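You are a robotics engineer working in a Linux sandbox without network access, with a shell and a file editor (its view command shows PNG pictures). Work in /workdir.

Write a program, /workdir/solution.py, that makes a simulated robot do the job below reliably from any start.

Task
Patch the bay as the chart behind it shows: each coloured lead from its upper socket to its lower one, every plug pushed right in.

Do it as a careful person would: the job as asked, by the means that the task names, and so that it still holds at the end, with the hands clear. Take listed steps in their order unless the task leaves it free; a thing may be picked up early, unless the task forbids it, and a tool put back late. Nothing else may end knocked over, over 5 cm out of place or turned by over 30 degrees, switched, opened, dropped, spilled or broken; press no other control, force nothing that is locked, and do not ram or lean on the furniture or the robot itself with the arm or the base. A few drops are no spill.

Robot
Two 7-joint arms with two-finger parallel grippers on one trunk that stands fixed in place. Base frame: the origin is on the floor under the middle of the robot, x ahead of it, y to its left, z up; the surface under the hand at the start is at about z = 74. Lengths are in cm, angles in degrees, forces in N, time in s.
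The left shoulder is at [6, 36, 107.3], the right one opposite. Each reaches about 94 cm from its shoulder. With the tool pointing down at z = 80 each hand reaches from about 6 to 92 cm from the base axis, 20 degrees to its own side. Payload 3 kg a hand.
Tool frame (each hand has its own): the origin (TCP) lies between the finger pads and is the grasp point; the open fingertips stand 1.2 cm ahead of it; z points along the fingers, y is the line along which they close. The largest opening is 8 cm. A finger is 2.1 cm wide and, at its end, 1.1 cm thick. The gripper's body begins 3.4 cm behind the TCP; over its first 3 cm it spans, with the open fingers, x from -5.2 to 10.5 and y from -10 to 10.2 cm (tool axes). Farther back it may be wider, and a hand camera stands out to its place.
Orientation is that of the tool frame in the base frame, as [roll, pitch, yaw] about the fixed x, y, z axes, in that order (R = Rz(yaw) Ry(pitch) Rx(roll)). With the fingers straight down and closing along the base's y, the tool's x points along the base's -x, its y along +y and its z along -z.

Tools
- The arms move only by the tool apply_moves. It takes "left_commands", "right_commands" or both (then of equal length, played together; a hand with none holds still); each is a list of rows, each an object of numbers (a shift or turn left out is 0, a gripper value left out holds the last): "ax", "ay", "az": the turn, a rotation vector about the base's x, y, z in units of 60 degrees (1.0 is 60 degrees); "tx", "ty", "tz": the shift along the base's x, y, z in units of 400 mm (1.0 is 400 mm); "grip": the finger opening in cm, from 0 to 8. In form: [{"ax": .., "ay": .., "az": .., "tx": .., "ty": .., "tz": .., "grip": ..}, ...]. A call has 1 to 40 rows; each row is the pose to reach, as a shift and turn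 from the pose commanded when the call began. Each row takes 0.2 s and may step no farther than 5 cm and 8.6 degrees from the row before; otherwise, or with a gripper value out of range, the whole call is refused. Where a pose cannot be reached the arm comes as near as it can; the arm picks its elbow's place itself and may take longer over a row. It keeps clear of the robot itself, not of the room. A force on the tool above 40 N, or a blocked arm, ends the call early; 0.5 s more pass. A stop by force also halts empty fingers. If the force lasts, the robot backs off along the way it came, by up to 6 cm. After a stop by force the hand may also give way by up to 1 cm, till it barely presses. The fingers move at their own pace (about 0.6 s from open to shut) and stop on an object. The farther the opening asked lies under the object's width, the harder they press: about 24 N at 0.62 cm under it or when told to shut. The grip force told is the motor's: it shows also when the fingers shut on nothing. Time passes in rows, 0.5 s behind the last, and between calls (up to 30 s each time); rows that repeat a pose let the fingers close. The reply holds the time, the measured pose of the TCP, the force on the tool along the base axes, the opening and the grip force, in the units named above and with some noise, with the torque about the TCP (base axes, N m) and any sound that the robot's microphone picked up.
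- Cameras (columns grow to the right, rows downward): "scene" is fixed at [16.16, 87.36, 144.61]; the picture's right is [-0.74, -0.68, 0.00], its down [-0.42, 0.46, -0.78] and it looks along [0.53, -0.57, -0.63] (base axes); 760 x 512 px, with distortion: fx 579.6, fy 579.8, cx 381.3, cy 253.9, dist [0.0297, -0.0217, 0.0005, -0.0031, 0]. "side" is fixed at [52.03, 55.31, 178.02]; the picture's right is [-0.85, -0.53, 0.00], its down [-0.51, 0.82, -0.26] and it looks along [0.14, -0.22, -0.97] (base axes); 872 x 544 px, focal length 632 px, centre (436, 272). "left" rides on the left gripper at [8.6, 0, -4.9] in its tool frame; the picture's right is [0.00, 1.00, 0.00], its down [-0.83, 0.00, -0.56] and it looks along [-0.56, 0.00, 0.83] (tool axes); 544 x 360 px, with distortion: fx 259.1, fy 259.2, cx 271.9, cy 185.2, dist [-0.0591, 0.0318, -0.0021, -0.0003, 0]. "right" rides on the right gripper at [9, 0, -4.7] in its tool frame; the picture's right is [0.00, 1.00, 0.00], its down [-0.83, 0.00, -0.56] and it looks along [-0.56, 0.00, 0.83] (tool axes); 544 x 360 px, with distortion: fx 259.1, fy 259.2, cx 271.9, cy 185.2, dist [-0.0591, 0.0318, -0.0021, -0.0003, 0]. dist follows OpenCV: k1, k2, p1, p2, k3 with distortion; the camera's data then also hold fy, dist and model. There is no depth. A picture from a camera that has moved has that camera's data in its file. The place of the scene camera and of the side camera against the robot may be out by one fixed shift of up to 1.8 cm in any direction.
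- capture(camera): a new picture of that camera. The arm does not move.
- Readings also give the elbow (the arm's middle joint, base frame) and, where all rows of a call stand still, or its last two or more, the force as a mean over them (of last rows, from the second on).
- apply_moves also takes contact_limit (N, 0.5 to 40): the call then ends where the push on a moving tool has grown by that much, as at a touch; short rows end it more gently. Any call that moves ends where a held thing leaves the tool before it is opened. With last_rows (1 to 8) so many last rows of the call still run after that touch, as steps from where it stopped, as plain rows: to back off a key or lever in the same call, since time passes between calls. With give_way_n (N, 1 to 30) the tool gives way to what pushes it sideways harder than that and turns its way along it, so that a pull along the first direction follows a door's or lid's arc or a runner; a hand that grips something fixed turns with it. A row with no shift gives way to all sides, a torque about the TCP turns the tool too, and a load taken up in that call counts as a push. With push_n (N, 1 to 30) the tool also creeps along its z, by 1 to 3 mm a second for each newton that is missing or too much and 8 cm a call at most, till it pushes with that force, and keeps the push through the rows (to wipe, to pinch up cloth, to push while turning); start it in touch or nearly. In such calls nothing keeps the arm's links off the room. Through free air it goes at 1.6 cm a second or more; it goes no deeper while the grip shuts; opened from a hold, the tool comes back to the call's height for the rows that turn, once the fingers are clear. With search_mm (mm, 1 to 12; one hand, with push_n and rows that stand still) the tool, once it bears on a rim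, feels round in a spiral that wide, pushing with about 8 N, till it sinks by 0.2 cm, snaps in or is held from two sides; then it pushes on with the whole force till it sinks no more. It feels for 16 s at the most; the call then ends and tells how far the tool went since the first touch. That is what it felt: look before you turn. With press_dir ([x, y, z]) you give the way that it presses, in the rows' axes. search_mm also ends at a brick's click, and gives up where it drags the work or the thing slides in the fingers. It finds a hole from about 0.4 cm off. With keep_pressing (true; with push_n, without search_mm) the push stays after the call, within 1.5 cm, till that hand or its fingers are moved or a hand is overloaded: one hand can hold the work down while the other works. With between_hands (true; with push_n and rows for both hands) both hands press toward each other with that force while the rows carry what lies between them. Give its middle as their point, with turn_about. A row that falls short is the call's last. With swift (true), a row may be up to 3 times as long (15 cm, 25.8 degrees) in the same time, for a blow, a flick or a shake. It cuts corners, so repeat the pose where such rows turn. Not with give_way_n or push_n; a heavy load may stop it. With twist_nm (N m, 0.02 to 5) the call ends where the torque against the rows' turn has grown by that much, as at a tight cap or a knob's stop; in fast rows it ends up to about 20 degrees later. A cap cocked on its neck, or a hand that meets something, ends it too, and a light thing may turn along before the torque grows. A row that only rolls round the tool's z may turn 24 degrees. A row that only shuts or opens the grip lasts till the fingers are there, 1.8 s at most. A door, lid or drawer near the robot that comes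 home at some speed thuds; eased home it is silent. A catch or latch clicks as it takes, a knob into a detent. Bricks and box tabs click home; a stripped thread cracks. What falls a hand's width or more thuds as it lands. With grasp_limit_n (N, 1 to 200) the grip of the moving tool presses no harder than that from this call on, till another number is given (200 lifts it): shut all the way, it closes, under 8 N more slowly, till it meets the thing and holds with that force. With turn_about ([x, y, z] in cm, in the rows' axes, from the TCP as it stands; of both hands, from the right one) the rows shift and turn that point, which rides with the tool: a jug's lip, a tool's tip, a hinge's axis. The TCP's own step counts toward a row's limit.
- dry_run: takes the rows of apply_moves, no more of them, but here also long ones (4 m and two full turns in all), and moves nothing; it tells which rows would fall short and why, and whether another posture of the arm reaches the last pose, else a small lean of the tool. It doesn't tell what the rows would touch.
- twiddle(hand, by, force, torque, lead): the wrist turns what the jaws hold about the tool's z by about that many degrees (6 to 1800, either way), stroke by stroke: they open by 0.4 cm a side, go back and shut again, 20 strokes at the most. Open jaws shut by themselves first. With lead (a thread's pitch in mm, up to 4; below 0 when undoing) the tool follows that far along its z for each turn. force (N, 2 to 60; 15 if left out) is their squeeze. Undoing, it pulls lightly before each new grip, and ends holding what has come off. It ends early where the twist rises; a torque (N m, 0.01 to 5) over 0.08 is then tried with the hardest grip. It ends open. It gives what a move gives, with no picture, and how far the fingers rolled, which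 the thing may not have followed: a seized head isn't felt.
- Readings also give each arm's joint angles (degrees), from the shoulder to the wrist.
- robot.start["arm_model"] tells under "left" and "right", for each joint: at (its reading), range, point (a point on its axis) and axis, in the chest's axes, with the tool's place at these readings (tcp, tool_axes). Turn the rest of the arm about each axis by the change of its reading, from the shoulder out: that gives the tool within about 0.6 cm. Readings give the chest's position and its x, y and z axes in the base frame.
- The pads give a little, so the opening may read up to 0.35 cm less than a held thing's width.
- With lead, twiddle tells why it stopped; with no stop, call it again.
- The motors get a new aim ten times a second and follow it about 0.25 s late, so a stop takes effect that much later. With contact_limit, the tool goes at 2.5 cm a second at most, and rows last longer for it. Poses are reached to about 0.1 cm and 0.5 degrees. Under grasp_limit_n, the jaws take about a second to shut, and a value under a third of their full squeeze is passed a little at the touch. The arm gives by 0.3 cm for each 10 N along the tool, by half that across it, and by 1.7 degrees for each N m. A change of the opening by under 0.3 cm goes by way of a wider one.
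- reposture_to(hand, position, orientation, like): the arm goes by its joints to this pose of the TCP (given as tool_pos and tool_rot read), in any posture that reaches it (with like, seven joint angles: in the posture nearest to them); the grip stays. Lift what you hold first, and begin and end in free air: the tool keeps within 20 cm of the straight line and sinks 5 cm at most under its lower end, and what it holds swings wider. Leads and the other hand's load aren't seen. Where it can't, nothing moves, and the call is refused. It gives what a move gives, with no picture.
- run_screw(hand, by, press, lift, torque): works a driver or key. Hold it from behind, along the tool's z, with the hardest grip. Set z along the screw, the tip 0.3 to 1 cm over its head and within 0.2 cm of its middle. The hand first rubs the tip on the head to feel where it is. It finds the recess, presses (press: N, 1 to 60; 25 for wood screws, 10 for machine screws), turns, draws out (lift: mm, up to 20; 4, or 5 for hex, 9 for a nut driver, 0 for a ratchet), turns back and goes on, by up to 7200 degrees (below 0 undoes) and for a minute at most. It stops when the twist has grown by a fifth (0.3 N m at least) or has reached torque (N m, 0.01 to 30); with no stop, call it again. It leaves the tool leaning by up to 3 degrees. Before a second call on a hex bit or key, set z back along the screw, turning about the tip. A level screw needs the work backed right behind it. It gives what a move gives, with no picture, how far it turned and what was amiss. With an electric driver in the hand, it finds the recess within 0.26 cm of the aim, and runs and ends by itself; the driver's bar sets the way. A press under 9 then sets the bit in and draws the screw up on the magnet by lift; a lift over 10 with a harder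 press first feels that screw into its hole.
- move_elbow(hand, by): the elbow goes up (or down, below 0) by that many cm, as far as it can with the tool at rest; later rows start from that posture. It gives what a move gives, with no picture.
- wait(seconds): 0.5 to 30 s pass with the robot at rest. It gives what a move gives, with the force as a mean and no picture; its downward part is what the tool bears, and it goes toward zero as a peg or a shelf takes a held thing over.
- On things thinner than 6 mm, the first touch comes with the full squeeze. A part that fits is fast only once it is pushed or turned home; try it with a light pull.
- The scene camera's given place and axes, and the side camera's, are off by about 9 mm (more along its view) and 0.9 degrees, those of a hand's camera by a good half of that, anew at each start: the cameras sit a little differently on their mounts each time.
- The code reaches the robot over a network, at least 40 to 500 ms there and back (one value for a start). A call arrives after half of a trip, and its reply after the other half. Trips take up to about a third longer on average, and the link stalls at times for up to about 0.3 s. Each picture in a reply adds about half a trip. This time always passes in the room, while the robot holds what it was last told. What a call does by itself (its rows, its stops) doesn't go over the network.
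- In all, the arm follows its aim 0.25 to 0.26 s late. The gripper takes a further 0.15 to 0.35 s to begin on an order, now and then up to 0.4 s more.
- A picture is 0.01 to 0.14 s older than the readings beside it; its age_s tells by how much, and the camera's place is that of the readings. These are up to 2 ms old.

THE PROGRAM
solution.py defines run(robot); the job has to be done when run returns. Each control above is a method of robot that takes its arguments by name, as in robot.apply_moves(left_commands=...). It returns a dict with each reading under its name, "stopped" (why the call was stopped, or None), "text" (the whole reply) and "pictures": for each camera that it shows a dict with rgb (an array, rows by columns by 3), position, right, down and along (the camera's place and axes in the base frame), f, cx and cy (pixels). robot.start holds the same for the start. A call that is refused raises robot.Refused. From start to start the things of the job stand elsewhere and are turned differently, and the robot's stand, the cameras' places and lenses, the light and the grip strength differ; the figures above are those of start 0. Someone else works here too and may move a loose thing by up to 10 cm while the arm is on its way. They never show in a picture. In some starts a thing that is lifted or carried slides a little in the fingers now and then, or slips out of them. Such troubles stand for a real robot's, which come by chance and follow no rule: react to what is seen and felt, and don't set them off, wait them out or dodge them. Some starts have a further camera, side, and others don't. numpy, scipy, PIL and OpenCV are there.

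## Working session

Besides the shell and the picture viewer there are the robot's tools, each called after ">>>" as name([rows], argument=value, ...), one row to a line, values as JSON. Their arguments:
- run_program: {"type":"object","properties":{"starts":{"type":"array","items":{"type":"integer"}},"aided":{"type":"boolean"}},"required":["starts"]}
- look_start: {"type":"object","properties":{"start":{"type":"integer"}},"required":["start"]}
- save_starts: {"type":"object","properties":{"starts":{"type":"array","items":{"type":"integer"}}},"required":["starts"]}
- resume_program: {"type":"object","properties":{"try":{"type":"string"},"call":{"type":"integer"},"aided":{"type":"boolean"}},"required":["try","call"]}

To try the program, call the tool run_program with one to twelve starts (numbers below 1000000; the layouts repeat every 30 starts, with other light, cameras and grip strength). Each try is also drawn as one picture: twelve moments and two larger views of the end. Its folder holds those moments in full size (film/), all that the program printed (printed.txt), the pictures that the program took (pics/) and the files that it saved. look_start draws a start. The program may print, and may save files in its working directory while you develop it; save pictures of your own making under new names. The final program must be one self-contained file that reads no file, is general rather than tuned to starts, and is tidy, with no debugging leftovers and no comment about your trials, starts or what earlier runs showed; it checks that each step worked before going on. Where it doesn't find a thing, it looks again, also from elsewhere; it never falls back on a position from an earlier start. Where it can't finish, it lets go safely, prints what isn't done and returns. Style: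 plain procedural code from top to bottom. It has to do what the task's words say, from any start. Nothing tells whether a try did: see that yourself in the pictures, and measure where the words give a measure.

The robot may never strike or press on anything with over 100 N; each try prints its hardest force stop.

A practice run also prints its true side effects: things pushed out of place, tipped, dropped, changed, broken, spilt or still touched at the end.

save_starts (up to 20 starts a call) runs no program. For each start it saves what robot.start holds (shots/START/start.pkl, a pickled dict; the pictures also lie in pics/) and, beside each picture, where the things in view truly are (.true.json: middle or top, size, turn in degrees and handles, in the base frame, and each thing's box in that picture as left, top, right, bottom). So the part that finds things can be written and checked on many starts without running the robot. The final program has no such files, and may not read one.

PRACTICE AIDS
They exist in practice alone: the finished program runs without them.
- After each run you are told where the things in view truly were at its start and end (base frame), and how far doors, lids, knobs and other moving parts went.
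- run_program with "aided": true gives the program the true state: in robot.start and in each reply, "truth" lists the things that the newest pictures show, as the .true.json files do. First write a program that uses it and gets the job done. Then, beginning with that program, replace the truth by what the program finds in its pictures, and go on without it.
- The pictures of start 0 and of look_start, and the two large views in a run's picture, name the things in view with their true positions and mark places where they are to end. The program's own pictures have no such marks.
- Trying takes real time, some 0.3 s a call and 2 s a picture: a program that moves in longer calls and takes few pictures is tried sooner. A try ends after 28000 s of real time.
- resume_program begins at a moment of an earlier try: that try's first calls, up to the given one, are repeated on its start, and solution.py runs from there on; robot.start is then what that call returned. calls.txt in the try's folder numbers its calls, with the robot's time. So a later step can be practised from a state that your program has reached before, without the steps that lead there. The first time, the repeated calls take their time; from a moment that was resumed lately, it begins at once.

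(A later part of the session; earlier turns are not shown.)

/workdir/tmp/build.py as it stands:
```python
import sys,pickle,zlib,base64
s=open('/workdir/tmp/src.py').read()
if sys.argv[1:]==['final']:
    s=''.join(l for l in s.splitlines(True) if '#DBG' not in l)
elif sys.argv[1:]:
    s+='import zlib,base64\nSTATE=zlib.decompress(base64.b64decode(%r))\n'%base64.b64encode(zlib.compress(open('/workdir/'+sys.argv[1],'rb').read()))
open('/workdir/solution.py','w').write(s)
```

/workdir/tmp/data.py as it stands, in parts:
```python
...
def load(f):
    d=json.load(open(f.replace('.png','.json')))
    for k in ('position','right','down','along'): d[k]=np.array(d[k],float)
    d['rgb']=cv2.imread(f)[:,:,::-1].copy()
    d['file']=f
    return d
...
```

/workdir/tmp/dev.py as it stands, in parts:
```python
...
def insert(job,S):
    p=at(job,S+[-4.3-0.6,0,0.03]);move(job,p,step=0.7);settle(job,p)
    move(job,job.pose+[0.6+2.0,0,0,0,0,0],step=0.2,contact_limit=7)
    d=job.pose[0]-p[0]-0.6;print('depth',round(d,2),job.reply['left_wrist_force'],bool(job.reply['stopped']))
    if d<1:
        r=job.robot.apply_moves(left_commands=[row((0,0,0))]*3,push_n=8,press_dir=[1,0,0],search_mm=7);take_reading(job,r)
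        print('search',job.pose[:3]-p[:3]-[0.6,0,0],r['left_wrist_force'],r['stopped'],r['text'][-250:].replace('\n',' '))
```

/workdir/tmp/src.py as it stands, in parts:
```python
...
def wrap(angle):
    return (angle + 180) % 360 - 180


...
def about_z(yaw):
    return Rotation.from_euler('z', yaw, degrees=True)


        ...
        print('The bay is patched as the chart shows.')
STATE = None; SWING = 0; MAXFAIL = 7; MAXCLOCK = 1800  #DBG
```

>>> run_program(starts=[19,26,21,15,6,20,3,1,2,4,5,7], aided=true)

```text
start 19: the program crashed; ended at 7 s after 3 calls; force stops 0; side effects: none; picture: runs/017_start19/film.png
truly, at the start (base frame, cm): red patch lead middle [73.9, 61.7, 74.3]; red plug middle [83.4, 63.6, 74.7], turned -112.0 degrees; red plug middle [81.9, 59.6, 74.7], turned -112.0 degrees; orange patch lead middle [69.3, 14.4, 74.3]; orange plug middle [79.0, 14.0, 74.7], turned -105.0 degrees; orange plug middle [77.9, 9.9, 74.7], turned -105.0 degrees; yellow patch lead middle [67.1, 39.7, 74.3]; yellow plug middle [76.5, 41.8, 74.7], turned -90.0 degrees; yellow plug middle [76.5, 37.5, 74.7], turned -90.0 degrees; green patch lead middle [65.8, 24.5, 74.3]; green plug middle [75.5, 25.5, 74.7], turned -97.0 degrees; green plug middle [74.9, 21.2, 74.7], turned -97.0 degrees; blue patch lead middle [64.7, 64.0, 74.3]; blue plug middle [73.6, 67.8, 74.7], turned -79.0 degrees; blue plug middle [74.4, 63.6, 74.7], turned -79.0 degrees; purple patch lead middle [66.5, 8.7, 74.3]
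truly, at the end (base frame, cm): red patch lead middle [73.9, 61.7, 74.3]; red plug middle [83.4, 63.6, 74.7], turned -112.0 degrees; red plug middle [81.9, 59.6, 74.7], turned -112.0 degrees; orange patch lead middle [69.3, 14.4, 74.3]; orange plug middle [79.0, 14.0, 74.7], turned -105.0 degrees; orange plug middle [77.9, 9.9, 74.7], turned -105.0 degrees; yellow patch lead middle [67.1, 39.7, 74.3]; yellow plug middle [76.5, 41.8, 74.7], turned -90.0 degrees; yellow plug middle [76.5, 37.5, 74.7], turned -90.0 degrees; green patch lead middle [65.8, 24.5, 74.3]; green plug middle [75.5, 25.5, 74.7], turned -97.0 degrees; green plug middle [74.9, 21.2, 74.7], turned -97.0 degrees; blue patch lead middle [64.7, 64.0, 74.3]; blue plug middle [73.6, 67.8, 74.7], turned -79.0 degrees; blue plug middle [74.4, 63.6, 74.7], turned -79.0 degrees; purple patch lead middle [66.5, 8.7, 74.3]
Traceback (most recent call last):
  File "solution.py", line 1062, in run
    if not find_bay(job):
           ~~~~~~~~^^^^^
  File "solution.py", line 287, in find_bay
    pictures = [look(job, job.shoulder + (48, aside, 0) + height * UP, 0, 15)]
                ~~~~^^^^^^^^^^^^^^^^^^^^^^^^^^^^^^^^^^^^^^^^^^^^^^^^^^^^^^^^^
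  File "solution.py", line 163, in look
    return capture(job)
  File "solution.py", line 151, in capture
    r = job.robot.capture(camera='left'); TRUTH(job, r); return r['pictures']['left']  #DBG
                                          ~~~~~^^^^^^^^
  File "solution.py", line 45, in TRUTH
    with open('truth.pkl', 'ab') as f: pickle.dump(dict(clock=r['clock'], who=sys._getframe(2).f_code.co_name, line=sys._getframe(2).f_lineno, truth=r.get('truth'), bay=job.bay, mount=job.mount, pose=job.pose, hold=getattr(job, 'hold', None), lean=getattr(job, 'lean', None), position=r['pictures']['left']['position']), f)  #DBG
                                                              ~^^^^^^^^^
KeyError: 'clock'

start 26: the program crashed; ended at 8 s after 3 calls; force stops 0; side effects: none; picture: runs/017_start26/film.png
truly, at the start (base frame, cm): red patch lead middle [67.1, 56.8, 74.3]; red plug middle [76.5, 59.0, 74.7], turned -90.0 degrees; red plug middle [76.5, 54.7, 74.7], turned -90.0 degrees; orange patch lead middle [67.0, 13.9, 74.3]; orange plug middle [76.5, 16.0, 74.7], turned -90.0 degrees; orange plug middle [76.5, 11.7, 74.7], turned -90.0 degrees; yellow patch lead middle [67.1, 39.7, 74.3]; yellow plug middle [76.5, 41.8, 74.7], turned -90.0 degrees; yellow plug middle [76.5, 37.5, 74.7], turned -90.0 degrees; green patch lead middle [67.1, 22.4, 74.3]; green plug middle [76.5, 24.6, 74.7], turned -90.0 degrees; green plug middle [76.5, 20.3, 74.7], turned -90.0 degrees; blue patch lead middle [60.7, 71.7, 74.3]; blue plug middle [70.0, 69.0, 74.7], turned -119.0 degrees; blue plug middle [67.9, 65.3, 74.7], turned -119.0 degrees; purple patch lead middle [62.1, 0.8, 74.3]
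truly, at the end (base frame, cm): red patch lead middle [67.1, 56.8, 74.3]; red plug middle [76.5, 59.0, 74.7], turned -90.0 degrees; red plug middle [76.5, 54.7, 74.7], turned -90.0 degrees; orange patch lead middle [67.0, 13.9, 74.3]; orange plug middle [76.5, 16.0, 74.7], turned -90.0 degrees; orange plug middle [76.5, 11.7, 74.7], turned -90.0 degrees; yellow patch lead middle [67.1, 39.7, 74.3]; yellow plug middle [76.5, 41.8, 74.7], turned -90.0 degrees; yellow plug middle [76.5, 37.5, 74.7], turned -90.0 degrees; green patch lead middle [67.1, 22.4, 74.3]; green plug middle [76.5, 24.6, 74.7], turned -90.0 degrees; green plug middle [76.5, 20.3, 74.7], turned -90.0 degrees; blue patch lead middle [60.7, 71.7, 74.3]; blue plug middle [70.0, 69.0, 74.7], turned -119.0 degrees; blue plug middle [67.9, 65.3, 74.7], turned -119.0 degrees; purple patch lead middle [62.1, 0.8, 74.3]
Traceback (most recent call last):
  File "solution.py", line 1062, in run
    if not find_bay(job):
           ~~~~~~~~^^^^^
  File "solution.py", line 287, in find_bay
    pictures = [look(job, job.shoulder + (48, aside, 0) + height * UP, 0, 15)]
                ~~~~^^^^^^^^^^^^^^^^^^^^^^^^^^^^^^^^^^^^^^^^^^^^^^^^^^^^^^^^^
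  File "solution.py", line 163, in look
    return capture(job)
  File "solution.py", line 151, in capture
    r = job.robot.capture(camera='left'); TRUTH(job, r); return r['pictures']['left']  #DBG
                                          ~~~~~^^^^^^^^
  File "solution.py", line 45, in TRUTH
    with open('truth.pkl', 'ab') as f: pickle.dump(dict(clock=r['clock'], who=sys._getframe(2).f_code.co_name, line=sys._getframe(2).f_lineno, truth=r.get('truth'), bay=job.bay, mount=job.mount, pose=job.pose, hold=getattr(job, 'hold', None), lean=getattr(job, 'lean', None), position=r['pictures']['left']['position']), f)  #DBG
                                                              ~^^^^^^^^^
KeyError: 'clock'

start 21: the program crashed; ended at 7 s after 3 calls; force stops 0; side effects: none; picture: runs/017_start21/film.png
truly, at the start (base frame, cm): red patch lead middle [67.0, 56.9, 74.3]; red plug middle [76.5, 59.0, 74.7], turned -90.0 degrees; red plug middle [76.5, 54.7, 74.7], turned -90.0 degrees; orange patch lead middle [73.1, 19.7, 74.8]; orange plug middle [80.3, 14.6, 74.8], turned 65.0 degrees; orange plug middle [78.9, 12.3, 74.7], turned 29.0 degrees; yellow patch lead middle [67.0, 39.7, 74.3]; yellow plug middle [76.5, 41.8, 74.7], turned -90.0 degrees; yellow plug middle [76.5, 37.5, 74.7], turned -90.0 degrees; green patch lead middle [67.2, 21.3, 74.4]; green plug middle [76.5, 24.4, 74.7], turned -83.0 degrees; green plug middle [76.5, 21.2, 74.7], turned -78.0 degrees; blue patch lead middle [70.2, 63.4, 74.3]; blue plug middle [78.0, 69.2, 74.7], turned -66.0 degrees; blue plug middle [79.7, 65.3, 74.7], turned -66.0 degrees; purple patch lead middle [64.0, 7.2, 74.3]
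truly, at the end (base frame, cm): red patch lead middle [67.0, 56.9, 74.3]; red plug middle [76.5, 59.0, 74.7], turned -90.0 degrees; red plug middle [76.5, 54.7, 74.7], turned -90.0 degrees; orange patch lead middle [73.1, 19.7, 74.8]; orange plug middle [80.3, 14.6, 74.8], turned 65.0 degrees; orange plug middle [78.9, 12.3, 74.7], turned 29.0 degrees; yellow patch lead middle [67.0, 39.7, 74.3]; yellow plug middle [76.5, 41.8, 74.7], turned -90.0 degrees; yellow plug middle [76.5, 37.5, 74.7], turned -90.0 degrees; green patch lead middle [67.2, 21.3, 74.4]; green plug middle [76.5, 24.4, 74.7], turned -83.0 degrees; green plug middle [76.5, 21.2, 74.7], turned -78.0 degrees; blue patch lead middle [70.2, 63.4, 74.3]; blue plug middle [78.0, 69.2, 74.7], turned -66.0 degrees; blue plug middle [79.7, 65.3, 74.7], turned -66.0 degrees; purple patch lead middle [64.0, 7.2, 74.3]
Traceback (most recent call last):
  File "solution.py", line 1062, in run
    if not find_bay(job):
           ~~~~~~~~^^^^^
  File "solution.py", line 287, in find_bay
    pictures = [look(job, job.shoulder + (48, aside, 0) + height * UP, 0, 15)]
                ~~~~^^^^^^^^^^^^^^^^^^^^^^^^^^^^^^^^^^^^^^^^^^^^^^^^^^^^^^^^^
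  File "solution.py", line 163, in look
    return capture(job)
  File "solution.py", line 151, in capture
    r = job.robot.capture(camera='left'); TRUTH(job, r); return r['pictures']['left']  #DBG
                                          ~~~~~^^^^^^^^
  File "solution.py", line 45, in TRUTH
    with open('truth.pkl', 'ab') as f: pickle.dump(dict(clock=r['clock'], who=sys._getframe(2).f_code.co_name, line=sys._getframe(2).f_lineno, truth=r.get('truth'), bay=job.bay, mount=job.mount, pose=job.pose, hold=getattr(job, 'hold', None), lean=getattr(job, 'lean', None), position=r['pictures']['left']['position']), f)  #DBG
                                                              ~^^^^^^^^^
KeyError: 'clock'

start 15: the program crashed; ended at 5 s after 3 calls; force stops 0; side effects: none; picture: runs/017_start15/film.png
truly, at the start (base frame, cm): red patch lead middle [67.0, 56.9, 74.3]; red plug middle [76.5, 59.0, 74.7], turned -90.0 degrees; red plug middle [76.5, 54.7, 74.7], turned -90.0 degrees; orange patch lead middle [67.9, 12.3, 74.3]; orange plug middle [76.6, 16.4, 74.7], turned -78.0 degrees; orange plug middle [77.5, 12.2, 74.7], turned -78.0 degrees; yellow patch lead middle [67.0, 39.7, 74.3]; yellow plug middle [76.5, 41.8, 74.7], turned -90.0 degrees; yellow plug middle [76.5, 37.5, 74.7], turned -90.0 degrees; green patch lead middle [67.0, 22.4, 74.3]; green plug middle [76.5, 24.6, 74.7], turned -90.0 degrees; green plug middle [76.5, 20.3, 74.7], turned -90.0 degrees; blue patch lead middle [72.4, 73.5, 74.3]; blue plug middle [81.8, 71.3, 74.7], turned -116.0 degrees; blue plug middle [79.9, 67.5, 74.7], turned -116.0 degrees; purple patch lead middle [62.7, 10.8, 74.5]
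truly, at the end (base frame, cm): red patch lead middle [67.0, 56.9, 74.3]; red plug middle [76.5, 59.0, 74.7], turned -90.0 degrees; red plug middle [76.5, 54.7, 74.7], turned -90.0 degrees; orange patch lead middle [67.9, 12.3, 74.3]; orange plug middle [76.6, 16.4, 74.7], turned -78.0 degrees; orange plug middle [77.5, 12.2, 74.7], turned -78.0 degrees; yellow patch lead middle [67.0, 39.7, 74.3]; yellow plug middle [76.5, 41.8, 74.7], turned -90.0 degrees; yellow plug middle [76.5, 37.5, 74.7], turned -90.0 degrees; green patch lead middle [67.0, 22.4, 74.3]; green plug middle [76.5, 24.6, 74.7], turned -90.0 degrees; green plug middle [76.5, 20.3, 74.7], turned -90.0 degrees; blue patch lead middle [72.4, 73.5, 74.3]; blue plug middle [81.8, 71.3, 74.7], turned -116.0 degrees; blue plug middle [79.9, 67.5, 74.7], turned -116.0 degrees; purple patch lead middle [62.7, 10.8, 74.5]
Traceback (most recent call last):
  File "solution.py", line 1062, in run
    if not find_bay(job):
           ~~~~~~~~^^^^^
  File "solution.py", line 287, in find_bay
    pictures = [look(job, job.shoulder + (48, aside, 0) + height * UP, 0, 15)]
                ~~~~^^^^^^^^^^^^^^^^^^^^^^^^^^^^^^^^^^^^^^^^^^^^^^^^^^^^^^^^^
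  File "solution.py", line 163, in look
    return capture(job)
  File "solution.py", line 151, in capture
    r = job.robot.capture(camera='left'); TRUTH(job, r); return r['pictures']['left']  #DBG
                                          ~~~~~^^^^^^^^
  File "solution.py", line 45, in TRUTH
    with open('truth.pkl', 'ab') as f: pickle.dump(dict(clock=r['clock'], who=sys._getframe(2).f_code.co_name, line=sys._getframe(2).f_lineno, truth=r.get('truth'), bay=job.bay, mount=job.mount, pose=job.pose, hold=getattr(job, 'hold', None), lean=getattr(job, 'lean', None), position=r['pictures']['left']['position']), f)  #DBG
                                                              ~^^^^^^^^^
KeyError: 'clock'

start 6: the program crashed; ended at 7 s after 3 calls; force stops 0; side effects: none; picture: runs/017_start6/film.png
truly, at the start (base frame, cm): red patch lead middle [67.0, 56.9, 74.3]; red plug middle [76.5, 59.0, 74.7], turned -90.0 degrees; red plug middle [76.5, 54.7, 74.7], turned -90.0 degrees; orange patch lead middle [67.0, 13.9, 74.3]; orange plug middle [76.5, 16.0, 74.7], turned -90.0 degrees; orange plug middle [76.5, 11.7, 74.7], turned -90.0 degrees; yellow patch lead middle [67.0, 39.7, 74.3]; yellow plug middle [76.5, 41.8, 74.7], turned -90.0 degrees; yellow plug middle [76.5, 37.5, 74.7], turned -90.0 degrees; green patch lead middle [67.0, 22.4, 74.3]; green plug middle [76.5, 24.6, 74.7], turned -90.0 degrees; green plug middle [76.5, 20.3, 74.7], turned -90.0 degrees; blue patch lead middle [75.3, 67.9, 74.3]; blue plug middle [84.9, 69.5, 74.7], turned -93.0 degrees; blue plug middle [84.6, 65.2, 74.7], turned -93.0 degrees; purple patch lead middle [72.0, 4.2, 74.3]
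truly, at the end (base frame, cm): red patch lead middle [67.0, 56.9, 74.3]; red plug middle [76.5, 59.0, 74.7], turned -90.0 degrees; red plug middle [76.5, 54.7, 74.7], turned -90.0 degrees; orange patch lead middle [67.0, 13.9, 74.3]; orange plug middle [76.5, 16.0, 74.7], turned -90.0 degrees; orange plug middle [76.5, 11.7, 74.7], turned -90.0 degrees; yellow patch lead middle [67.0, 39.7, 74.3]; yellow plug middle [76.5, 41.8, 74.7], turned -90.0 degrees; yellow plug middle [76.5, 37.5, 74.7], turned -90.0 degrees; green patch lead middle [67.0, 22.4, 74.3]; green plug middle [76.5, 24.6, 74.7], turned -90.0 degrees; green plug middle [76.5, 20.3, 74.7], turned -90.0 degrees; blue patch lead middle [75.3, 67.9, 74.3]; blue plug middle [84.9, 69.5, 74.7], turned -93.0 degrees; blue plug middle [84.6, 65.2, 74.7], turned -93.0 degrees; purple patch lead middle [72.0, 4.2, 74.3]
Traceback (most recent call last):
  File "solution.py", line 1062, in run
    if not find_bay(job):
           ~~~~~~~~^^^^^
  File "solution.py", line 287, in find_bay
    pictures = [look(job, job.shoulder + (48, aside, 0) + height * UP, 0, 15)]
                ~~~~^^^^^^^^^^^^^^^^^^^^^^^^^^^^^^^^^^^^^^^^^^^^^^^^^^^^^^^^^
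  File "solution.py", line 163, in look
    return capture(job)
  File "solution.py", line 151, in capture
    r = job.robot.capture(camera='left'); TRUTH(job, r); return r['pictures']['left']  #DBG
                                          ~~~~~^^^^^^^^
  File "solution.py", line 45, in TRUTH
    with open('truth.pkl', 'ab') as f: pickle.dump(dict(clock=r['clock'], who=sys._getframe(2).f_code.co_name, line=sys._getframe(2).f_lineno, truth=r.get('truth'), bay=job.bay, mount=job.mount, pose=job.pose, hold=getattr(job, 'hold', None), lean=getattr(job, 'lean', None), position=r['pictures']['left']['position']), f)  #DBG
                                                              ~^^^^^^^^^
KeyError: 'clock'

start 20: the program crashed; ended at 6 s after 3 calls; force stops 0; side effects: none; picture: runs/017_start20/film.png
truly, at the start (base frame, cm): red patch lead middle [67.1, 56.8, 74.3]; red plug middle [76.5, 59.0, 74.7], turned -90.0 degrees; red plug middle [76.5, 54.7, 74.7], turned -90.0 degrees; orange patch lead middle [68.9, 13.7, 74.3]; orange plug middle [78.4, 15.5, 74.7], turned -92.0 degrees; orange plug middle [78.3, 11.2, 74.7], turned -92.0 degrees; yellow patch lead middle [67.1, 39.7, 74.3]; yellow plug middle [76.5, 41.8, 74.7], turned -90.0 degrees; yellow plug middle [76.5, 37.5, 74.7], turned -90.0 degrees; green patch lead middle [67.1, 22.4, 74.3]; green plug middle [76.5, 24.6, 74.7], turned -90.0 degrees; green plug middle [76.5, 20.3, 74.7], turned -90.0 degrees; blue patch lead middle [69.8, 70.8, 74.3]; blue plug middle [79.0, 73.6, 74.7], turned -86.0 degrees; blue plug middle [79.3, 69.3, 74.7], turned -86.0 degrees; purple patch lead middle [76.1, 8.8, 74.3]
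truly, at the end (base frame, cm): red patch lead middle [67.1, 56.8, 74.3]; red plug middle [76.5, 59.0, 74.7], turned -90.0 degrees; red plug middle [76.5, 54.7, 74.7], turned -90.0 degrees; orange patch lead middle [68.9, 13.7, 74.3]; orange plug middle [78.4, 15.5, 74.7], turned -92.0 degrees; orange plug middle [78.3, 11.2, 74.7], turned -92.0 degrees; yellow patch lead middle [67.1, 39.7, 74.3]; yellow plug middle [76.5, 41.8, 74.7], turned -90.0 degrees; yellow plug middle [76.5, 37.5, 74.7], turned -90.0 degrees; green patch lead middle [67.1, 22.4, 74.3]; green plug middle [76.5, 24.6, 74.7], turned -90.0 degrees; green plug middle [76.5, 20.3, 74.7], turned -90.0 degrees; blue patch lead middle [69.8, 70.8, 74.3]; blue plug middle [79.0, 73.6, 74.7], turned -86.0 degrees; blue plug middle [79.3, 69.3, 74.7], turned -86.0 degrees; purple patch lead middle [76.1, 8.8, 74.3]
Traceback (most recent call last):
  File "solution.py", line 1062, in run
    if not find_bay(job):
           ~~~~~~~~^^^^^
  File "solution.py", line 287, in find_bay
    pictures = [look(job, job.shoulder + (48, aside, 0) + height * UP, 0, 15)]
                ~~~~^^^^^^^^^^^^^^^^^^^^^^^^^^^^^^^^^^^^^^^^^^^^^^^^^^^^^^^^^
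  File "solution.py", line 163, in look
    return capture(job)
  File "solution.py", line 151, in capture
    r = job.robot.capture(camera='left'); TRUTH(job, r); return r['pictures']['left']  #DBG
                                          ~~~~~^^^^^^^^
  File "solution.py", line 45, in TRUTH
    with open('truth.pkl', 'ab') as f: pickle.dump(dict(clock=r['clock'], who=sys._getframe(2).f_code.co_name, line=sys._getframe(2).f_lineno, truth=r.get('truth'), bay=job.bay, mount=job.mount, pose=job.pose, hold=getattr(job, 'hold', None), lean=getattr(job, 'lean', None), position=r['pictures']['left']['position']), f)  #DBG
                                                              ~^^^^^^^^^
KeyError: 'clock'

start 3: the program crashed; ended at 8 s after 3 calls; force stops 0; side effects: none; picture: runs/017_start3/film.png
truly, at the start (base frame, cm): red patch lead middle [67.0, 56.9, 74.3]; red plug middle [76.5, 59.0, 74.7], turned -90.0 degrees; red plug middle [76.5, 54.7, 74.7], turned -90.0 degrees; orange patch lead middle [67.0, 13.9, 74.3]; orange plug middle [76.5, 16.0, 74.7], turned -90.0 degrees; orange plug middle [76.5, 11.7, 74.7], turned -90.0 degrees; yellow patch lead middle [66.3, 40.6, 74.3]; yellow plug middle [75.9, 41.7, 74.7], turned -96.0 degrees; yellow plug middle [75.5, 37.4, 74.7], turned -96.0 degrees; green patch lead middle [67.0, 22.4, 74.3]; green plug middle [76.5, 24.6, 74.7], turned -90.0 degrees; green plug middle [76.5, 20.3, 74.7], turned -90.0 degrees; blue patch lead middle [68.6, 62.9, 74.3]; blue plug middle [77.0, 67.7, 74.7], turned -73.0 degrees; blue plug middle [78.2, 63.6, 74.7], turned -73.0 degrees; purple patch lead middle [66.1, 5.2, 74.3]
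truly, at the end (base frame, cm): red patch lead middle [67.0, 56.9, 74.3]; red plug middle [76.5, 59.0, 74.7], turned -90.0 degrees; red plug middle [76.5, 54.7, 74.7], turned -90.0 degrees; orange patch lead middle [67.0, 13.9, 74.3]; orange plug middle [76.5, 16.0, 74.7], turned -90.0 degrees; orange plug middle [76.5, 11.7, 74.7], turned -90.0 degrees; yellow patch lead middle [66.3, 40.6, 74.3]; yellow plug middle [75.9, 41.7, 74.7], turned -96.0 degrees; yellow plug middle [75.5, 37.4, 74.7], turned -96.0 degrees; green patch lead middle [67.0, 22.4, 74.3]; green plug middle [76.5, 24.6, 74.7], turned -90.0 degrees; green plug middle [76.5, 20.3, 74.7], turned -90.0 degrees; blue patch lead middle [68.6, 62.9, 74.3]; blue plug middle [77.0, 67.7, 74.7], turned -73.0 degrees; blue plug middle [78.2, 63.6, 74.7], turned -73.0 degrees; purple patch lead middle [66.1, 5.2, 74.3]
Traceback (most recent call last):
  File "solution.py", line 1062, in run
    if not find_bay(job):
           ~~~~~~~~^^^^^
  File "solution.py", line 287, in find_bay
    pictures = [look(job, job.shoulder + (48, aside, 0) + height * UP, 0, 15)]
                ~~~~^^^^^^^^^^^^^^^^^^^^^^^^^^^^^^^^^^^^^^^^^^^^^^^^^^^^^^^^^
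  File "solution.py", line 163, in look
    return capture(job)
  File "solution.py", line 151, in capture
    r = job.robot.capture(camera='left'); TRUTH(job, r); return r['pictures']['left']  #DBG
                                          ~~~~~^^^^^^^^
  File "solution.py", line 45, in TRUTH
    with open('truth.pkl', 'ab') as f: pickle.dump(dict(clock=r['clock'], who=sys._getframe(2).f_code.co_name, line=sys._getframe(2).f_lineno, truth=r.get('truth'), bay=job.bay, mount=job.mount, pose=job.pose, hold=getattr(job, 'hold', None), lean=getattr(job, 'lean', None), position=r['pictures']['left']['position']), f)  #DBG
                                                              ~^^^^^^^^^
KeyError: 'clock'

start 1: the program crashed; ended at 8 s after 3 calls; force stops 0; side effects: none; picture: runs/017_start1/film.png
truly, at the start (base frame, cm): red patch lead middle [67.0, 56.9, 74.3]; red plug middle [76.5, 59.0, 74.7], turned -90.0 degrees; red plug middle [76.5, 54.7, 74.7], turned -90.0 degrees; orange patch lead middle [72.8, 6.4, 74.3]; orange plug middle [81.6, 10.5, 74.7], turned -78.0 degrees; orange plug middle [82.5, 6.3, 74.7], turned -78.0 degrees; yellow patch lead middle [67.0, 39.7, 74.3]; yellow plug middle [76.5, 41.8, 74.7], turned -90.0 degrees; yellow plug middle [76.5, 37.5, 74.7], turned -90.0 degrees; green patch lead middle [67.0, 22.4, 74.3]; green plug middle [76.5, 24.6, 74.7], turned -90.0 degrees; green plug middle [76.5, 20.3, 74.7], turned -90.0 degrees; blue patch lead middle [73.0, 68.3, 74.3]; blue plug middle [82.1, 65.1, 74.7], turned -122.0 degrees; blue plug middle [79.8, 61.5, 74.7], turned -122.0 degrees; purple patch lead middle [65.1, -0.2, 74.3]
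truly, at the end (base frame, cm): red patch lead middle [67.0, 56.9, 74.3]; red plug middle [76.5, 59.0, 74.7], turned -90.0 degrees; red plug middle [76.5, 54.7, 74.7], turned -90.0 degrees; orange patch lead middle [72.8, 6.4, 74.3]; orange plug middle [81.6, 10.5, 74.7], turned -78.0 degrees; orange plug middle [82.5, 6.3, 74.7], turned -78.0 degrees; yellow patch lead middle [67.0, 39.7, 74.3]; yellow plug middle [76.5, 41.8, 74.7], turned -90.0 degrees; yellow plug middle [76.5, 37.5, 74.7], turned -90.0 degrees; green patch lead middle [67.0, 22.4, 74.3]; green plug middle [76.5, 24.6, 74.7], turned -90.0 degrees; green plug middle [76.5, 20.3, 74.7], turned -90.0 degrees; blue patch lead middle [73.0, 68.3, 74.3]; blue plug middle [82.1, 65.1, 74.7], turned -122.0 degrees; blue plug middle [79.8, 61.5, 74.7], turned -122.0 degrees; purple patch lead middle [65.1, -0.2, 74.3]
Traceback (most recent call last):
  File "solution.py", line 1062, in run
    if not find_bay(job):
           ~~~~~~~~^^^^^
  File "solution.py", line 287, in find_bay
    pictures = [look(job, job.shoulder + (48, aside, 0) + height * UP, 0, 15)]
                ~~~~^^^^^^^^^^^^^^^^^^^^^^^^^^^^^^^^^^^^^^^^^^^^^^^^^^^^^^^^^
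  File "solution.py", line 163, in look
    return capture(job)
  File "solution.py", line 151, in capture
    r = job.robot.capture(camera='left'); TRUTH(job, r); return r['pictures']['left']  #DBG
                                          ~~~~~^^^^^^^^
  File "solution.py", line 45, in TRUTH
    with open('truth.pkl', 'ab') as f: pickle.dump(dict(clock=r['clock'], who=sys._getframe(2).f_code.co_name, line=sys._getframe(2).f_lineno, truth=r.get('truth'), bay=job.bay, mount=job.mount, pose=job.pose, hold=getattr(job, 'hold', None), lean=getattr(job, 'lean', None), position=r['pictures']['left']['position']), f)  #DBG
                                                              ~^^^^^^^^^
KeyError: 'clock'

start 2: the program crashed; ended at 6 s after 3 calls; force stops 0; side effects: none; picture: runs/017_start2/film.png
truly, at the start (base frame, cm): red patch lead middle [70.9, 58.5, 74.3]; red plug middle [80.0, 62.0, 74.7], turned -82.0 degrees; red plug middle [80.6, 57.7, 74.7], turned -82.0 degrees; orange patch lead middle [70.9, 13.1, 74.3]; orange plug middle [80.6, 13.2, 74.7], turned -102.0 degrees; orange plug middle [79.7, 9.0, 74.7], turned -102.0 degrees; yellow patch lead middle [67.0, 39.7, 74.3]; yellow plug middle [76.5, 41.8, 74.7], turned -90.0 degrees; yellow plug middle [76.5, 37.5, 74.7], turned -90.0 degrees; green patch lead middle [66.8, 24.8, 74.3]; green plug middle [76.3, 22.8, 74.7], turned -115.0 degrees; green plug middle [74.5, 18.9, 74.7], turned -115.0 degrees; blue patch lead middle [75.2, 67.0, 74.3]; blue plug middle [84.6, 69.2, 74.7], turned -90.0 degrees; blue plug middle [84.6, 64.9, 74.7], turned -90.0 degrees; purple patch lead middle [62.3, 4.6, 74.3]
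truly, at the end (base frame, cm): red patch lead middle [70.9, 58.5, 74.3]; red plug middle [80.0, 62.0, 74.7], turned -82.0 degrees; red plug middle [80.6, 57.7, 74.7], turned -82.0 degrees; orange patch lead middle [70.9, 13.1, 74.3]; orange plug middle [80.6, 13.2, 74.7], turned -102.0 degrees; orange plug middle [79.7, 9.0, 74.7], turned -102.0 degrees; yellow patch lead middle [67.0, 39.7, 74.3]; yellow plug middle [76.5, 41.8, 74.7], turned -90.0 degrees; yellow plug middle [76.5, 37.5, 74.7], turned -90.0 degrees; green patch lead middle [66.8, 24.8, 74.3]; green plug middle [76.3, 22.8, 74.7], turned -115.0 degrees; green plug middle [74.5, 18.9, 74.7], turned -115.0 degrees; blue patch lead middle [75.2, 67.0, 74.3]; blue plug middle [84.6, 69.2, 74.7], turned -90.0 degrees; blue plug middle [84.6, 64.9, 74.7], turned -90.0 degrees; purple patch lead middle [62.3, 4.6, 74.3]
Traceback (most recent call last):
  File "solution.py", line 1062, in run
    if not find_bay(job):
           ~~~~~~~~^^^^^
  File "solution.py", line 287, in find_bay
    pictures = [look(job, job.shoulder + (48, aside, 0) + height * UP, 0, 15)]
                ~~~~^^^^^^^^^^^^^^^^^^^^^^^^^^^^^^^^^^^^^^^^^^^^^^^^^^^^^^^^^
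  File "solution.py", line 163, in look
    return capture(job)
  File "solution.py", line 151, in capture
    r = job.robot.capture(camera='left'); TRUTH(job, r); return r['pictures']['left']  #DBG
                                          ~~~~~^^^^^^^^
  File "solution.py", line 45, in TRUTH
    with open('truth.pkl', 'ab') as f: pickle.dump(dict(clock=r['clock'], who=sys._getframe(2).f_code.co_name, line=sys._getframe(2).f_lineno, truth=r.get('truth'), bay=job.bay, mount=job.mount, pose=job.pose, hold=getattr(job, 'hold', None), lean=getattr(job, 'lean', None), position=r['pictures']['left']['position']), f)  #DBG
                                                              ~^^^^^^^^^
KeyError: 'clock'

start 4: the program crashed; ended at 7 s after 3 calls; force stops 0; side effects: none; picture: runs/017_start4/film.png
truly, at the start (base frame, cm): red patch lead middle [66.6, 55.4, 74.3]; red plug middle [75.6, 59.0, 74.7], turned -81.0 degrees; red plug middle [76.3, 54.8, 74.7], turned -81.0 degrees; orange patch lead middle [67.0, 13.9, 74.3]; orange plug middle [76.5, 16.0, 74.7], turned -90.0 degrees; orange plug middle [76.5, 11.7, 74.7], turned -90.0 degrees; yellow patch lead middle [67.1, 39.7, 74.3]; yellow plug middle [76.5, 41.8, 74.7], turned -90.0 degrees; yellow plug middle [76.5, 37.5, 74.7], turned -90.0 degrees; green patch lead middle [67.1, 22.4, 74.3]; green plug middle [76.5, 24.6, 74.7], turned -90.0 degrees; green plug middle [76.5, 20.3, 74.7], turned -90.0 degrees; blue patch lead middle [70.0, 67.7, 74.3]; blue plug middle [79.6, 68.5, 74.7], turned -98.0 degrees; blue plug middle [79.0, 64.2, 74.7], turned -98.0 degrees; purple patch lead middle [74.6, 7.8, 74.3]
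truly, at the end (base frame, cm): red patch lead middle [66.6, 55.4, 74.3]; red plug middle [75.6, 59.0, 74.7], turned -81.0 degrees; red plug middle [76.3, 54.8, 74.7], turned -81.0 degrees; orange patch lead middle [67.0, 13.9, 74.3]; orange plug middle [76.5, 16.0, 74.7], turned -90.0 degrees; orange plug middle [76.5, 11.7, 74.7], turned -90.0 degrees; yellow patch lead middle [67.1, 39.7, 74.3]; yellow plug middle [76.5, 41.8, 74.7], turned -90.0 degrees; yellow plug middle [76.5, 37.5, 74.7], turned -90.0 degrees; green patch lead middle [67.1, 22.4, 74.3]; green plug middle [76.5, 24.6, 74.7], turned -90.0 degrees; green plug middle [76.5, 20.3, 74.7], turned -90.0 degrees; blue patch lead middle [70.0, 67.7, 74.3]; blue plug middle [79.6, 68.5, 74.7], turned -98.0 degrees; blue plug middle [79.0, 64.2, 74.7], turned -98.0 degrees; purple patch lead middle [74.6, 7.8, 74.3]
Traceback (most recent call last):
  File "solution.py", line 1062, in run
    if not find_bay(job):
           ~~~~~~~~^^^^^
  File "solution.py", line 287, in find_bay
    pictures = [look(job, job.shoulder + (48, aside, 0) + height * UP, 0, 15)]
                ~~~~^^^^^^^^^^^^^^^^^^^^^^^^^^^^^^^^^^^^^^^^^^^^^^^^^^^^^^^^^
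  File "solution.py", line 163, in look
    return capture(job)
  File "solution.py", line 151, in capture
    r = job.robot.capture(camera='left'); TRUTH(job, r); return r['pictures']['left']  #DBG
                                          ~~~~~^^^^^^^^
  File "solution.py", line 45, in TRUTH
    with open('truth.pkl', 'ab') as f: pickle.dump(dict(clock=r['clock'], who=sys._getframe(2).f_code.co_name, line=sys._getframe(2).f_lineno, truth=r.get('truth'), bay=job.bay, mount=job.mount, pose=job.pose, hold=getattr(job, 'hold', None), lean=getattr(job, 'lean', None), position=r['pictures']['left']['position']), f)  #DBG
                                                              ~^^^^^^^^^
KeyError: 'clock'

start 5: the program crashed; ended at 6 s after 3 calls; force stops 0; side effects: none; picture: runs/017_start5/film.png
truly, at the start (base frame, cm): red patch lead middle [68.4, 57.0, 74.3]; red plug middle [77.7, 59.5, 74.7], turned -88.0 degrees; red plug middle [77.9, 55.2, 74.7], turned -88.0 degrees; orange patch lead middle [67.0, 13.9, 74.3]; orange plug middle [76.5, 16.0, 74.7], turned -90.0 degrees; orange plug middle [76.5, 11.7, 74.7], turned -90.0 degrees; yellow patch lead middle [67.0, 39.7, 74.3]; yellow plug middle [76.5, 41.8, 74.7], turned -90.0 degrees; yellow plug middle [76.5, 37.5, 74.7], turned -90.0 degrees; green patch lead middle [67.0, 22.4, 74.3]; green plug middle [76.5, 24.6, 74.7], turned -90.0 degrees; green plug middle [76.5, 20.3, 74.7], turned -90.0 degrees; blue patch lead middle [73.7, 61.8, 74.3]; blue plug middle [81.6, 65.7, 74.7], turned -61.0 degrees; blue plug middle [83.6, 61.9, 74.7], turned -62.0 degrees; purple patch lead middle [69.4, 2.1, 74.3]
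truly, at the end (base frame, cm): red patch lead middle [68.4, 57.0, 74.3]; red plug middle [77.7, 59.5, 74.7], turned -88.0 degrees; red plug middle [77.9, 55.2, 74.7], turned -88.0 degrees; orange patch lead middle [67.0, 13.9, 74.3]; orange plug middle [76.5, 16.0, 74.7], turned -90.0 degrees; orange plug middle [76.5, 11.7, 74.7], turned -90.0 degrees; yellow patch lead middle [67.0, 39.7, 74.3]; yellow plug middle [76.5, 41.8, 74.7], turned -90.0 degrees; yellow plug middle [76.5, 37.5, 74.7], turned -90.0 degrees; green patch lead middle [67.0, 22.4, 74.3]; green plug middle [76.5, 24.6, 74.7], turned -90.0 degrees; green plug middle [76.5, 20.3, 74.7], turned -90.0 degrees; blue patch lead middle [73.7, 61.8, 74.3]; blue plug middle [81.6, 65.7, 74.7], turned -61.0 degrees; blue plug middle [83.6, 61.9, 74.7], turned -62.0 degrees; purple patch lead middle [69.4, 2.1, 74.3]
Traceback (most recent call last):
  File "solution.py", line 1062, in run
    if not find_bay(job):
           ~~~~~~~~^^^^^
  File "solution.py", line 287, in find_bay
    pictures = [look(job, job.shoulder + (48, aside, 0) + height * UP, 0, 15)]
                ~~~~^^^^^^^^^^^^^^^^^^^^^^^^^^^^^^^^^^^^^^^^^^^^^^^^^^^^^^^^^
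  File "solution.py", line 163, in look
    return capture(job)
  File "solution.py", line 151, in capture
    r = job.robot.capture(camera='left'); TRUTH(job, r); return r['pictures']['left']  #DBG
                                          ~~~~~^^^^^^^^
  File "solution.py", line 45, in TRUTH
    with open('truth.pkl', 'ab') as f: pickle.dump(dict(clock=r['clock'], who=sys._getframe(2).f_code.co_name, line=sys._getframe(2).f_lineno, truth=r.get('truth'), bay=job.bay, mount=job.mount, pose=job.pose, hold=getattr(job, 'hold', None), lean=getattr(job, 'lean', None), position=r['pictures']['left']['position']), f)  #DBG
                                                              ~^^^^^^^^^
KeyError: 'clock'

start 7: the program crashed; ended at 9 s after 3 calls; force stops 0; side effects: none; picture: runs/017_start7/film.png
truly, at the start (base frame, cm): red patch lead middle [67.1, 56.8, 74.3]; red plug middle [76.5, 59.0, 74.7], turned -90.0 degrees; red plug middle [76.5, 54.7, 74.7], turned -90.0 degrees; orange patch lead middle [75.0, 11.7, 74.3]; orange plug middle [84.4, 9.2, 74.7], turned -118.0 degrees; orange plug middle [82.3, 5.4, 74.7], turned -118.0 degrees; yellow patch lead middle [67.1, 39.7, 74.3]; yellow plug middle [76.5, 41.8, 74.7], turned -90.0 degrees; yellow plug middle [76.5, 37.5, 74.7], turned -90.0 degrees; green patch lead middle [67.2, 20.3, 74.3]; green plug middle [76.4, 23.5, 74.7], turned -84.0 degrees; green plug middle [76.8, 19.2, 74.7], turned -84.0 degrees; blue patch lead middle [68.7, 67.5, 74.3]; blue plug middle [77.8, 70.7, 74.7], turned -83.0 degrees; blue plug middle [78.3, 66.5, 74.7], turned -83.0 degrees; purple patch lead middle [63.6, 0.1, 74.3]
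truly, at the end (base frame, cm): red patch lead middle [67.1, 56.8, 74.3]; red plug middle [76.5, 59.0, 74.7], turned -90.0 degrees; red plug middle [76.5, 54.7, 74.7], turned -90.0 degrees; orange patch lead middle [75.0, 11.7, 74.3]; orange plug middle [84.4, 9.2, 74.7], turned -118.0 degrees; orange plug middle [82.3, 5.4, 74.7], turned -118.0 degrees; yellow patch lead middle [67.1, 39.7, 74.3]; yellow plug middle [76.5, 41.8, 74.7], turned -90.0 degrees; yellow plug middle [76.5, 37.5, 74.7], turned -90.0 degrees; green patch lead middle [67.2, 20.3, 74.3]; green plug middle [76.4, 23.5, 74.7], turned -84.0 degrees; green plug middle [76.8, 19.2, 74.7], turned -84.0 degrees; blue patch lead middle [68.7, 67.5, 74.3]; blue plug middle [77.8, 70.7, 74.7], turned -83.0 degrees; blue plug middle [78.3, 66.5, 74.7], turned -83.0 degrees; purple patch lead middle [63.6, 0.1, 74.3]
Traceback (most recent call last):
  File "solution.py", line 1062, in run
    if not find_bay(job):
           ~~~~~~~~^^^^^
  File "solution.py", line 287, in find_bay
    pictures = [look(job, job.shoulder + (48, aside, 0) + height * UP, 0, 15)]
                ~~~~^^^^^^^^^^^^^^^^^^^^^^^^^^^^^^^^^^^^^^^^^^^^^^^^^^^^^^^^^
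  File "solution.py", line 163, in look
    return capture(job)
  File "solution.py", line 151, in capture
    r = job.robot.capture(camera='left'); TRUTH(job, r); return r['pictures']['left']  #DBG
                                          ~~~~~^^^^^^^^
  File "solution.py", line 45, in TRUTH
    with open('truth.pkl', 'ab') as f: pickle.dump(dict(clock=r['clock'], who=sys._getframe(2).f_code.co_name, line=sys._getframe(2).f_lineno, truth=r.get('truth'), bay=job.bay, mount=job.mount, pose=job.pose, hold=getattr(job, 'hold', None), lean=getattr(job, 'lean', None), position=r['pictures']['left']['position']), f)  #DBG
                                                              ~^^^^^^^^^
KeyError: 'clock'
```

```bash
cd /workdir; sed -i "s/dict(clock=r\['clock'\], who/dict(clock=job.reply['clock'], who/" tmp/src.py; python3 tmp/build.py; sed -i 's/MAXCLOCK = 1800/MAXCLOCK = 330/' solution.py; rm -rf runs/017_*
```

```text
(no output)
```

>>> run_program(starts=[19], aided=true)

```text
start 19: the program ran to its end; ended at 409 s after 159 calls; force stops 0; side effects: none; picture: runs/018_start19/film.png
truly, at the start (base frame, cm): red patch lead middle [73.9, 61.7, 74.3]; red plug middle [83.4, 63.6, 74.7], turned -112.0 degrees; red plug middle [81.9, 59.6, 74.7], turned -112.0 degrees; orange patch lead middle [69.3, 14.4, 74.3]; orange plug middle [79.0, 14.0, 74.7], turned -105.0 degrees; orange plug middle [77.9, 9.9, 74.7], turned -105.0 degrees; yellow patch lead middle [67.1, 39.7, 74.3]; yellow plug middle [76.5, 41.8, 74.7], turned -90.0 degrees; yellow plug middle [76.5, 37.5, 74.7], turned -90.0 degrees; green patch lead middle [65.8, 24.5, 74.3]; green plug middle [75.5, 25.5, 74.7], turned -97.0 degrees; green plug middle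 [74.9, 21.2, 74.7], turned -97.0 degrees; blue patch lead middle [64.7, 64.0, 74.3]; blue plug middle [73.6, 67.8, 74.7], turned -79.0 degrees; blue plug middle [74.4, 63.6, 74.7], turned -79.0 degrees; purple patch lead middle [66.5, 8.7, 74.3]
truly, at the end (base frame, cm): red patch lead middle [73.9, 61.7, 74.3]; red plug middle [83.4, 63.6, 74.7], turned -112.0 degrees; red plug middle [81.9, 59.6, 74.7], turned -112.0 degrees; orange patch lead middle [73.6, 48.6, 77.4]; orange plug middle [82.8, 50.0, 76.8], turned -90.0 degrees; orange plug middle [82.8, 45.8, 81.0], turned -90.0 degrees; yellow patch lead middle [67.7, 39.5, 74.3]; yellow plug middle [77.2, 41.8, 74.7], turned -90.0 degrees; yellow plug middle [77.0, 37.6, 74.7], turned -85.0 degrees; green patch lead middle [70.6, 49.8, 75.7]; green plug middle [63.7, 62.6, 74.9], turned 21.0 degrees; green plug middle [82.8, 45.8, 76.8], turned -90.0 degrees; blue patch lead middle [64.7, 64.0, 74.3]; blue plug middle [73.6, 67.8, 74.7], turned -80.0 degrees; blue plug middle [74.4, 63.6, 74.7], turned -79.0 degrees; purple patch lead middle [66.5, 8.7, 74.3]
Not done: the lower socket 3 from the left has no plug pushed right in.
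Not done: the lower socket 4 from the left has no plug pushed right in.
Not done: the lower socket 6 from the left has no plug pushed right in.
Not done: the lower socket 7 from the left has no plug pushed right in.
Not done: the lower socket 8 from the left has no plug pushed right in.
Not done: the upper socket 1 from the left has no plug pushed right in.
Not done: the upper socket 3 from the left has no plug pushed right in.
Not done: the upper socket 4 from the left has no plug pushed right in.
Not done: the upper socket 5 from the left has no plug pushed right in.
Not done: the upper socket 6 from the left has no plug pushed right in.
Not done: the upper socket 7 from the left has no plug pushed right in.
Not done: the upper socket 8 from the left has no plug pushed right in.
```

```bash
cd /workdir; tmp/sm.sh 018_start19; cat > tmp/tr.py <<'E'
import pickle,numpy as np,sys
sys.path.insert(0,'/workdir/tmp')
from src import about_z,wrap,direction
NAMES='red orange yellow green blue purple white pink'.split()
def records(run):
    f=open(f'/workdir/runs/{run}/truth.pkl','rb');out=[]
    while True:
        try: out.append(pickle.load(f))
        except EOFError: return out
def plugs(rec):
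    out=[]
    for t in rec['truth'] or []:
        if t['name'].endswith('plug'):
            p=about_z(-rec['bay'][3]).apply(np.array(t['centre'])-rec['bay'][:3])
            yaw=wrap(t['yaw']+90-rec['bay'][3]);pitch=90-t['tilt']
            out.append((NAMES.index(t['name'].split()[0]),np.r_[p,yaw,pitch]))
    return out
if __name__=='__main__':
    np.set_printoptions(precision=2,suppress=True,linewidth=200)
    for r in records(sys.argv[1]):
        if r['who']!='look':
            ps=plugs(r);l,p=min(ps,key=lambda lp:np.linalg.norm(lp[1][:2]-r['pose'][:2])+abs(lp[1][2]-r['pose'][2]+1))
            print(r['clock'],r['who'],r['line'],l,p,r['pose'],r['hold'],r['lean'])
    print(r['bay'],r['mount'],[t for t in r['truth'] if 'plug' not in t['name'] and 'lead' not in t['name']])
E
python3 tmp/tr.py 018_start19 | cut -c1-900; grep "close\|direct" runs/018_start19/log.txt
```

```text
== 018_start19
43.3 s4 l7 at(-9,10,0.8,-0,0) 0.93 pin(1.59,0.,-0.04) home 0.99 home 0.12s 
133.0 s0 l1 at(-5,-21,0.7,-14,0) 0.96 pin(1.52,-0.05,-0.07) home 1.06 home 0.07s 
228.5 s1 l3 at(-9,-14,0.7,-8,-0) 0.95 pin(1.68,-0.05,-0.06) home 1.05 home 0.09s 
324.8 s9 l1 at(-20,2,0.9,-110,1) 0.92 STOP@367.6 SEARCH pin(2.31,0.02,-0.2) home 0.08s 
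57.0 take_plug 831 2 [-6.62  6.47  0.71 -0.08  0.  ] [-9.93  9.97  5.59  0.42 26.2 ] None None
63.0 take_plug 849 2 [-6.62  6.47  0.71 -0.08  0.  ] [-9.86 10.07  1.75 -0.41 25.8 ] [-0.43 -0.    1.37] 25.80030775841746
97.2 start_pin 905 2 [-6.63  2.17  0.71 -0.08  0.  ] [-6.51 -2.12  3.88 -0.08 26.  ] [-0.43 -0.    1.37] 25.80030775841746
101.8 start_pin 918 2 [-6.63  2.17  0.71 -0.08  0.  ] [-3.7  -2.1   3.81 -0.08 25.9 ] [-0.43 -0.    1.37] 25.80030775841746
150.4 take_plug 831 1 [ -4.16 -21.34   0.71 -15.08   0.  ] [ -6.13 -20.95   5.72 -15.07  27.4 ] [-0.43 -0.    1.37] 25.80030775841746
156.7 take_plug 849 1 [ -4.16 -21.24   0.71 -14.08  -1.  ] [ -5.99 -20.75   1.68 -14.08  26.3 ] [-0.55 -0.    1.36] 26.299999999999983
193.0 start_pin 905 1 [-4.81 14.67  2.91 -0.08 -1.  ] [-6.65 14.69  3.86 -0.01 26.2 ] [-0.55 -0.    1.36] 26.299999999999983
197.6 start_pin 918 1 [-2.01 14.66  2.81 -0.08 -1.  ] [-3.87 14.65  3.71  0.04 26.  ] [-0.55 -0.    1.36] 26.299999999999983
242.2 take_plug 831 3 [ -8.25 -14.13   0.71  -7.08   0.  ] [-10.29 -13.98   5.78  -8.42  26.1 ] [-0.55 -0.    1.36] 26.299999999999983
248.4 take_plug 849 3 [ -8.25 -14.03   0.71  -8.08   0.  ] [-10.19 -13.8    1.63  -8.42  26.1 ] [-0.54 -0.    1.3 ] 26.100034477050002
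289.3 start_pin 905 3 [-4.62 10.47  2.91 -0.08 -1.  ] [-6.61 10.46  3.73 -0.11 26.1 ] [-0.54 -0.    1.3 ] 26.100034477050002
294.1 start_pin 918 3 [-1.72 10.46  2.81 -0.08  0.  ] [-3.68 10.45  3.67  0.3  25.8 ] [-0.54 -0.    1.3 ] 26.100034477050002
344.5 take_plug 831 1 [ -20.43    0.89    1.11 -108.08    0.  ] [ -19.71    2.2     5.98 -110.19    7.9 ] [-0.54 -0.    1.3 ] 26.100034477050002
351.1 take_plug 849 1 [ -20.33    0.89    1.11 -110.08    0.  ] [ -19.82    2.29    1.71 -109.69    9.4 ] [-0.42  0.    0.89] 8.08498930717009
363.0 start_pin 905 1 [-4.72 10.57  7.21 -0.08  1.  ] [-6.11 10.53  7.85  0.47  8.  ] [-0.42  0.    0.89] 8.08498930717009
381.5 start_pin 918 1 [-1.12 10.56  7.01 -0.08  0.  ] [-2.53 10.52  7.62 -0.39  8.6 ] [-0.42  0.    0.89] 8.08498930717009
[83.13 35.34 73.99  0.08] [-0.55  0.59 -1.09 -0.44  0.02 -0.52] []
  close [-8.87 10.02  0.76 -0.39  0.05] [-0.02 -0.07  0.06 -1.16 -0.  ] 0.93
  direct [ 1.59  0.   -0.04 -0.08  0.1 ]
  close [ -4.95 -21.12   0.7  -14.08   0.09] [ 0.02  0.02 -0.03  0.98 -1.42] 0.96
  direct [ 1.52 -0.05 -0.07  0.04 -0.3 ]
  close [ -9.15 -14.02   0.7   -8.47  -0.05] [ 0.    0.03 -0.01 -0.1  -0.17] 0.95
  direct [ 1.68 -0.05 -0.06  0.3  -0.3 ]
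  close [ -19.97    1.75    0.9  -109.87    1.32] [ 0.03  0.   -0.26  0.28  1.36] 0.92
  direct [ 1.28  0.02 -0.08  0.01  0.12]
```

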